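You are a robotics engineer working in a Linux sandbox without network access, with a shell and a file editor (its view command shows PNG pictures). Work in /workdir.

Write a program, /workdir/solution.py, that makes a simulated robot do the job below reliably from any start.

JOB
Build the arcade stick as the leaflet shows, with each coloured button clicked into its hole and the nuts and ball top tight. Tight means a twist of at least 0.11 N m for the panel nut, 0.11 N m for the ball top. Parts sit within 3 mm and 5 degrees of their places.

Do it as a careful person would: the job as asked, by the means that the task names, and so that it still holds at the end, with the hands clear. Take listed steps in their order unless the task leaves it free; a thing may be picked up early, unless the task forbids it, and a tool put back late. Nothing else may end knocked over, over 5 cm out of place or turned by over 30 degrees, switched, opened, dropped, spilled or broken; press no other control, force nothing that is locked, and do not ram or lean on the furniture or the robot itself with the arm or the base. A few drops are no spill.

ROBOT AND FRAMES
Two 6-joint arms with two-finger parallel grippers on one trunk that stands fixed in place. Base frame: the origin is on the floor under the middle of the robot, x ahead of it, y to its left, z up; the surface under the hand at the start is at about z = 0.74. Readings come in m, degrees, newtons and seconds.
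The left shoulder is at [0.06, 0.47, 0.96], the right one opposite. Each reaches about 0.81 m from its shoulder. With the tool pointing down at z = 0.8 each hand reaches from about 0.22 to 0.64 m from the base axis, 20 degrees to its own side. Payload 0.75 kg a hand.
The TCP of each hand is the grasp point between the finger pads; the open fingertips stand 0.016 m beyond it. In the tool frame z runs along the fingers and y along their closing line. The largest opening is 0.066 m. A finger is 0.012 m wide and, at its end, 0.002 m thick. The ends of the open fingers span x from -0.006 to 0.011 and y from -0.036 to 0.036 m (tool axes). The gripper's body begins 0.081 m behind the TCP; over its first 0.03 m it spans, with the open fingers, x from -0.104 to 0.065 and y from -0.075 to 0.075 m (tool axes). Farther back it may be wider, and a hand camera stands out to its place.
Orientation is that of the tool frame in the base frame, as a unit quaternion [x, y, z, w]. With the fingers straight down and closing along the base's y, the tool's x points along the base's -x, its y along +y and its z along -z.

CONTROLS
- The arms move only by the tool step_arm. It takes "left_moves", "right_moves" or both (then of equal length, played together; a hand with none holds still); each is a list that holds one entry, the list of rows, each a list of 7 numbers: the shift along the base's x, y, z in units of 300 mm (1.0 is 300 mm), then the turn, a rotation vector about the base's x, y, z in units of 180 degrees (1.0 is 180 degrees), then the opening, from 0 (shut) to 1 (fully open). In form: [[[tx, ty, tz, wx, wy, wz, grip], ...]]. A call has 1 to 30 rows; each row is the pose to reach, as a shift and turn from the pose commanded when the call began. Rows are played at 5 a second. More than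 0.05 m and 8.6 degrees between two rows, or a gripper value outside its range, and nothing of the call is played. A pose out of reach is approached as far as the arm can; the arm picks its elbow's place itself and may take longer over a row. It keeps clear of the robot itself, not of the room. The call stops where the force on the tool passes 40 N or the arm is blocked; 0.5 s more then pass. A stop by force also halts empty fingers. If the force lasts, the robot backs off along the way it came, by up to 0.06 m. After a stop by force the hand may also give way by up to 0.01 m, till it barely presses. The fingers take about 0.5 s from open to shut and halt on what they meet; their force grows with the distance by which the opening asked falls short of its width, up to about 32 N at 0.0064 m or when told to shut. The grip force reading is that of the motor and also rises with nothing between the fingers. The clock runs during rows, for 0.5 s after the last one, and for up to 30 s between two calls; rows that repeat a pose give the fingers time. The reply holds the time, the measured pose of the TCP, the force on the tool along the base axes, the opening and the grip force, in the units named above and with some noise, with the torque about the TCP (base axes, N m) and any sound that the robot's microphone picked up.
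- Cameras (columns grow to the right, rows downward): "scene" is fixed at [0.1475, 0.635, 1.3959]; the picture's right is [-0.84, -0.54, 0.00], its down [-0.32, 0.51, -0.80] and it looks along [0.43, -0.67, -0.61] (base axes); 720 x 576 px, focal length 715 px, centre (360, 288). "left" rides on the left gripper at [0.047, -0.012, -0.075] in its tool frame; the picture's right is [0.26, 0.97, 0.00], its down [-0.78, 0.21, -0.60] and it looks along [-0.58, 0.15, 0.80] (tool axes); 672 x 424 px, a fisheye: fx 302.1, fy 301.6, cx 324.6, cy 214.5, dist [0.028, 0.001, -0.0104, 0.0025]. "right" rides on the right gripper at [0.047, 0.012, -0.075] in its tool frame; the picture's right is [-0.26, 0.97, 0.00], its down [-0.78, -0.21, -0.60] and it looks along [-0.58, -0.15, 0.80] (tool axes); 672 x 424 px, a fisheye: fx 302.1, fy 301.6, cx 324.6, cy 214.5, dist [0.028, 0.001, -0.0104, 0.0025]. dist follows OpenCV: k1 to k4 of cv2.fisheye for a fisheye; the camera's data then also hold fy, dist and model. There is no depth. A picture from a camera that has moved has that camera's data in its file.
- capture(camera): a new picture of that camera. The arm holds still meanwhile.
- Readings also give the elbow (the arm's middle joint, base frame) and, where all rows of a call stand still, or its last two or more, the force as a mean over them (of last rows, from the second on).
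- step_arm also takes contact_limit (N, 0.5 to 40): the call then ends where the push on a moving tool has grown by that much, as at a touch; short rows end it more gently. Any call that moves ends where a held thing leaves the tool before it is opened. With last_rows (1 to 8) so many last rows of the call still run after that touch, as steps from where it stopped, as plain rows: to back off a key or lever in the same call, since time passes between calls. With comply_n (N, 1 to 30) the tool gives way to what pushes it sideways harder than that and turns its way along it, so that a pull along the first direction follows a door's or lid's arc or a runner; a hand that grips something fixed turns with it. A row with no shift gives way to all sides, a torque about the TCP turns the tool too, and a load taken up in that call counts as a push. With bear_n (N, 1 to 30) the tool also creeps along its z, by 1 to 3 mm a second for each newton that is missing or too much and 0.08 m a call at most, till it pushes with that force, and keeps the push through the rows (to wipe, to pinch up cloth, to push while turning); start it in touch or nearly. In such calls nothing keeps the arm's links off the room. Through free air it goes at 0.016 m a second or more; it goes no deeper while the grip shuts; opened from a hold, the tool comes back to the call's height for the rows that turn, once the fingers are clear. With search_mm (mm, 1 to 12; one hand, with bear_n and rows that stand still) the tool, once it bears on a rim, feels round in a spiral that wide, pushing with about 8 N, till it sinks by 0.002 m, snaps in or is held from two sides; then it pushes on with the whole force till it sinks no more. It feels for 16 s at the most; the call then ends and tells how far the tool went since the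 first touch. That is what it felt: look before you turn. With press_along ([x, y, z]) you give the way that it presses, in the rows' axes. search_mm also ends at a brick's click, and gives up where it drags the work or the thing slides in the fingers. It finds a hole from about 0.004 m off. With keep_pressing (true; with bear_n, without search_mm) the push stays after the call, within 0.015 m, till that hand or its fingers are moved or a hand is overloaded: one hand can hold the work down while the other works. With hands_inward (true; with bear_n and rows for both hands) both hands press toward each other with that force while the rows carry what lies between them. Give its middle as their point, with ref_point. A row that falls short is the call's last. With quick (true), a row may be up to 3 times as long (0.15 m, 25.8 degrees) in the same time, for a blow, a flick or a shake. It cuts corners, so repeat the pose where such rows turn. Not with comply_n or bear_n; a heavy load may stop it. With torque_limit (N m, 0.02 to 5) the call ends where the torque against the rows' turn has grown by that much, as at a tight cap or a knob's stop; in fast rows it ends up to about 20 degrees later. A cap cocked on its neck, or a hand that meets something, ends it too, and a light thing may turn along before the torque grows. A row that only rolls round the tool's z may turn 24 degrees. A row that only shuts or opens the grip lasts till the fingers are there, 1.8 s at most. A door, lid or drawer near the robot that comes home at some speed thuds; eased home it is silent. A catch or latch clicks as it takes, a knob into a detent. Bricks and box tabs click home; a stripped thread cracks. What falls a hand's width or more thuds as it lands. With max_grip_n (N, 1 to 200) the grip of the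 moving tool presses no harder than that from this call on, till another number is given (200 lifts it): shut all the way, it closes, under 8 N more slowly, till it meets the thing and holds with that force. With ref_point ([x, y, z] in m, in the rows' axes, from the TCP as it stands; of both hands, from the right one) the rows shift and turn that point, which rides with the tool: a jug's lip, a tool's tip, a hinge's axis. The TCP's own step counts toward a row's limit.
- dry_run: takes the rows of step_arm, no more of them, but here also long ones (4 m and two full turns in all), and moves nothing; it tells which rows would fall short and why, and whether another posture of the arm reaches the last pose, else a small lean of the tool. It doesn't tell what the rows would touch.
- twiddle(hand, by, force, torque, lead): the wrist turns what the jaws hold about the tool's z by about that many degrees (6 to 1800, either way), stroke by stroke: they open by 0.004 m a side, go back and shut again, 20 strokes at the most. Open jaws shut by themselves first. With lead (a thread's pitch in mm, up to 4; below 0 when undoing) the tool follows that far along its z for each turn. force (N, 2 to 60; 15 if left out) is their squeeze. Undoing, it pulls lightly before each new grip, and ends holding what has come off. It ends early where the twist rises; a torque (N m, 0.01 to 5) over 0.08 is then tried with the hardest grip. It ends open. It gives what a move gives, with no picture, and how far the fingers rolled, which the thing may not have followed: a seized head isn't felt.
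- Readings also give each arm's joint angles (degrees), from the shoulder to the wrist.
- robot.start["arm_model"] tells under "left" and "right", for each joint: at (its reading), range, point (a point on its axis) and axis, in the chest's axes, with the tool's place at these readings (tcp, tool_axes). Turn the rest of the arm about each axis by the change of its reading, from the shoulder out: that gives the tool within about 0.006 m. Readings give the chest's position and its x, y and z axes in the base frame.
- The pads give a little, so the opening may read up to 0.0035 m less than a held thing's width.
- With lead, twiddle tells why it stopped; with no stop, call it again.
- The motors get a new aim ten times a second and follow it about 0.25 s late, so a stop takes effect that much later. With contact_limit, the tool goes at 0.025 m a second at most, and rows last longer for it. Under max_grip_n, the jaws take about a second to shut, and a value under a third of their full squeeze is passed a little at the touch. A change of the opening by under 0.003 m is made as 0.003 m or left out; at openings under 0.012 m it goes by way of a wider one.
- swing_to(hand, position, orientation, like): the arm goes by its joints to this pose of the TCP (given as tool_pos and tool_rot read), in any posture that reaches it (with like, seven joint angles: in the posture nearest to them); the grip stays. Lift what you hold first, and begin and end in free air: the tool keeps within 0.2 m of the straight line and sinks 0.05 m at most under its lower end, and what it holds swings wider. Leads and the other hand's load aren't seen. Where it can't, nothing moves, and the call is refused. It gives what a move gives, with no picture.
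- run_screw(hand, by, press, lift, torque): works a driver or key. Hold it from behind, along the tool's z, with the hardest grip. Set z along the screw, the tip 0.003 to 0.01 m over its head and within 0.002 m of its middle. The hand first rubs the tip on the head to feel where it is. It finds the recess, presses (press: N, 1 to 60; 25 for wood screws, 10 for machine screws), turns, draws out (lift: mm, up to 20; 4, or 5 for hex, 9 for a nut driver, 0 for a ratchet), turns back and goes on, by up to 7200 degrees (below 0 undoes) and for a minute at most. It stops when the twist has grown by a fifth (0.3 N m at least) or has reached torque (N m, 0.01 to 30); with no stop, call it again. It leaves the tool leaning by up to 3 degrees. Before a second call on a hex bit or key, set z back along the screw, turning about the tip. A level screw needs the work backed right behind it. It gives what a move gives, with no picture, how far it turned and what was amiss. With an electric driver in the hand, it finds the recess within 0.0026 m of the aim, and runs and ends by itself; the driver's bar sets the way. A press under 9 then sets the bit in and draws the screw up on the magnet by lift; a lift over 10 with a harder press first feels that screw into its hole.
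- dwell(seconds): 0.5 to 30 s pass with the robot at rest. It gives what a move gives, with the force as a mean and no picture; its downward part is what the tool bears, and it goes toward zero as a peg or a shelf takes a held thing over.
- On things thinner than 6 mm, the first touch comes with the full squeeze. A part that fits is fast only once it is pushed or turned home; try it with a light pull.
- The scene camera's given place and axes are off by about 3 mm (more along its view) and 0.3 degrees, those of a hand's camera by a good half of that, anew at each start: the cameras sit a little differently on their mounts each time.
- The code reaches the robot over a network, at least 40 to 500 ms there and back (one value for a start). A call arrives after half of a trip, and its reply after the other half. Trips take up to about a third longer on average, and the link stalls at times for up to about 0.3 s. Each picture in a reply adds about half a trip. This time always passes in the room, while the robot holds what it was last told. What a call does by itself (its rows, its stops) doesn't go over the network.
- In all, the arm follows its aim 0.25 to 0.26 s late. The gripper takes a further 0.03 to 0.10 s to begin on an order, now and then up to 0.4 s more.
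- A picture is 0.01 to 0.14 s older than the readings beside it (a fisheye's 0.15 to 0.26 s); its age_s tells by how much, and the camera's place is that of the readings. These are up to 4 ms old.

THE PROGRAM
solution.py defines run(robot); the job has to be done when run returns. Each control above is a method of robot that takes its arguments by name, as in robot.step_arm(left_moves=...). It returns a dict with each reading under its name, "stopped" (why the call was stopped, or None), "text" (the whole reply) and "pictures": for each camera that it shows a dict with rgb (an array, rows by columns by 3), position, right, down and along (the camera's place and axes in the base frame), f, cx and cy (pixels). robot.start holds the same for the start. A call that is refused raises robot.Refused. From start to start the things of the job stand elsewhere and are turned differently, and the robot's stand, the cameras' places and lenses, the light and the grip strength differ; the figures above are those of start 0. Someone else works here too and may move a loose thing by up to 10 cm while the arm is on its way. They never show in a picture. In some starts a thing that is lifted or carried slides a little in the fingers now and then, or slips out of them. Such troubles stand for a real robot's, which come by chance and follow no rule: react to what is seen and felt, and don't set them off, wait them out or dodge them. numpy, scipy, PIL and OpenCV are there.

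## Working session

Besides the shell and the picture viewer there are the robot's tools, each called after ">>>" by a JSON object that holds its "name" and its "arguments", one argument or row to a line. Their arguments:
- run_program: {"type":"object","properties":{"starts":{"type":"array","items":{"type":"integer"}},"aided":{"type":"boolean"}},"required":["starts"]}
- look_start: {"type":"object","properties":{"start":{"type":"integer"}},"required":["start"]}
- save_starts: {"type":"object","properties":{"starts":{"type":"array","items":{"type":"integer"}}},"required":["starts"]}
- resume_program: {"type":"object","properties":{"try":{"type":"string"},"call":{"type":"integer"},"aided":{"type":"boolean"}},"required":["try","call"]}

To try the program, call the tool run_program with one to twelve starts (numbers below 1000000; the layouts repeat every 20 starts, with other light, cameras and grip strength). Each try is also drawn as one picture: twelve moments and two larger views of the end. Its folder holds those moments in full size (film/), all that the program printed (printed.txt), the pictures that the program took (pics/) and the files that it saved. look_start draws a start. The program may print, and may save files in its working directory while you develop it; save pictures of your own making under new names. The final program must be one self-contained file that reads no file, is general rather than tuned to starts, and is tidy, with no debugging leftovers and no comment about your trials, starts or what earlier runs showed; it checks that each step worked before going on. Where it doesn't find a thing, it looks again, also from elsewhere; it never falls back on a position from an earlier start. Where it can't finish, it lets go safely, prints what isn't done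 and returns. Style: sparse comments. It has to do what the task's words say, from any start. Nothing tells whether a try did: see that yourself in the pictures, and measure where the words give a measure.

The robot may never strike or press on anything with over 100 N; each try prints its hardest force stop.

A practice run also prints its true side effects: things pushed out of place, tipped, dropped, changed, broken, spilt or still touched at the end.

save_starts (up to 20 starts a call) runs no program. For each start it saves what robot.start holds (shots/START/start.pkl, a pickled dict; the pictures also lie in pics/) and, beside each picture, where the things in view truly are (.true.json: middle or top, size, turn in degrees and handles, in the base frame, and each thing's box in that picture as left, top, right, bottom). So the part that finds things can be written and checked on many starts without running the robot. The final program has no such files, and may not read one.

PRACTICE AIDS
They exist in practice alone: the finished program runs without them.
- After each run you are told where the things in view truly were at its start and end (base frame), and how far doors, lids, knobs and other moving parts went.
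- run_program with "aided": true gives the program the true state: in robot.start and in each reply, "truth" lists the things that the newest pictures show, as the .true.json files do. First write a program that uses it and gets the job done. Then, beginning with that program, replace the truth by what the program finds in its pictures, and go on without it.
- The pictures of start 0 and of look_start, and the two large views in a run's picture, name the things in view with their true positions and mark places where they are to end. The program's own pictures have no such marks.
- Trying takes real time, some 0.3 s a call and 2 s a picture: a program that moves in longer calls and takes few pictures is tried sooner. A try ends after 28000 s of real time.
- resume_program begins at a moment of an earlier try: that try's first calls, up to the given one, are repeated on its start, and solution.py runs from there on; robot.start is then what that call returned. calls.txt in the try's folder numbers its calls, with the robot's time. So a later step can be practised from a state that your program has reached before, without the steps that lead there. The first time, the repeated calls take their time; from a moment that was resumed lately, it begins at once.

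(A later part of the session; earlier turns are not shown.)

View /workdir/runs/059_start260/film.png

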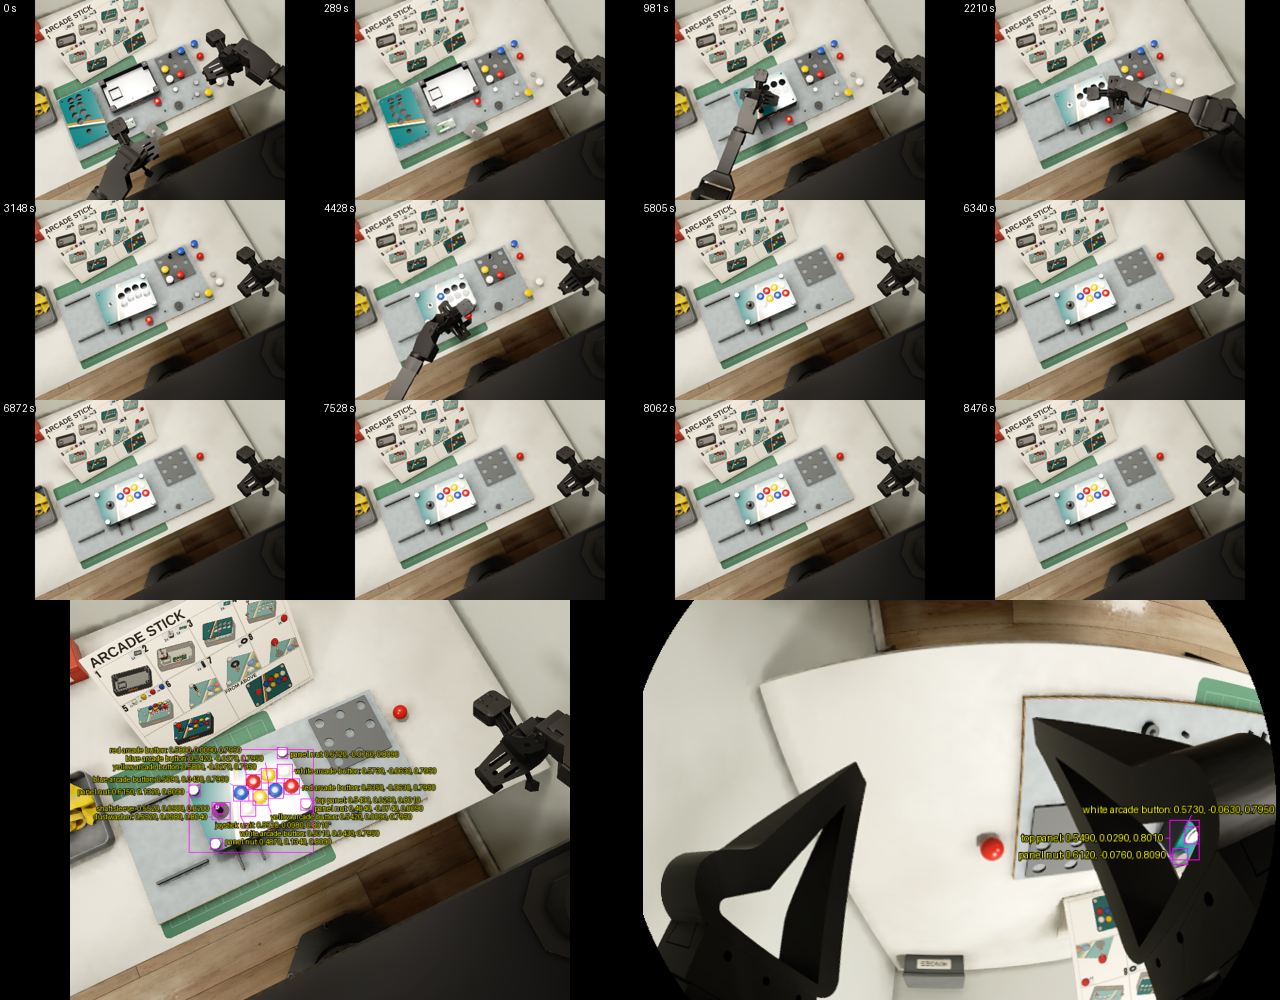

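View /workdir/runs/059_start233/film.png

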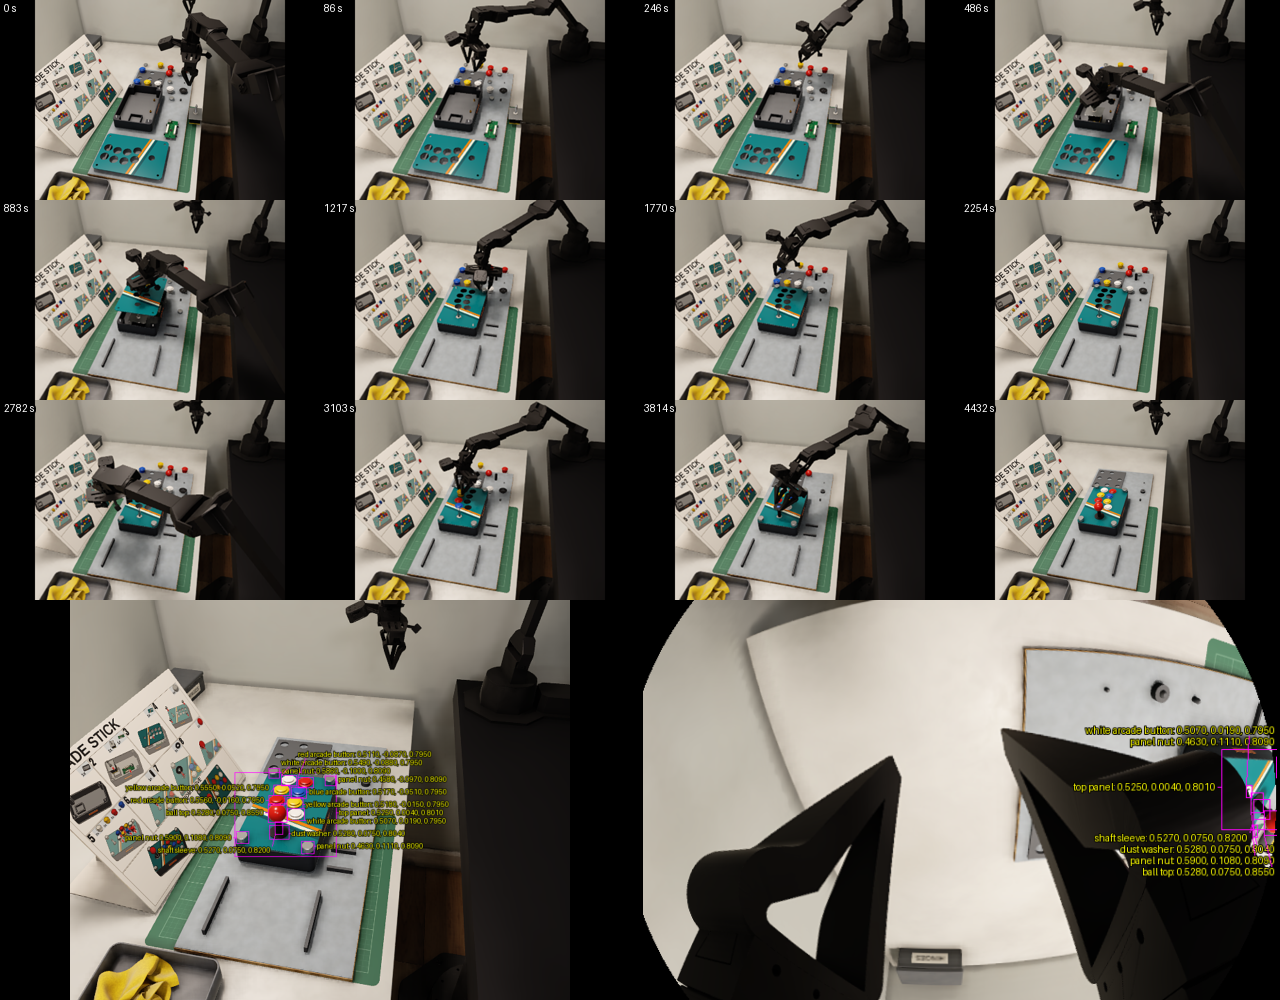

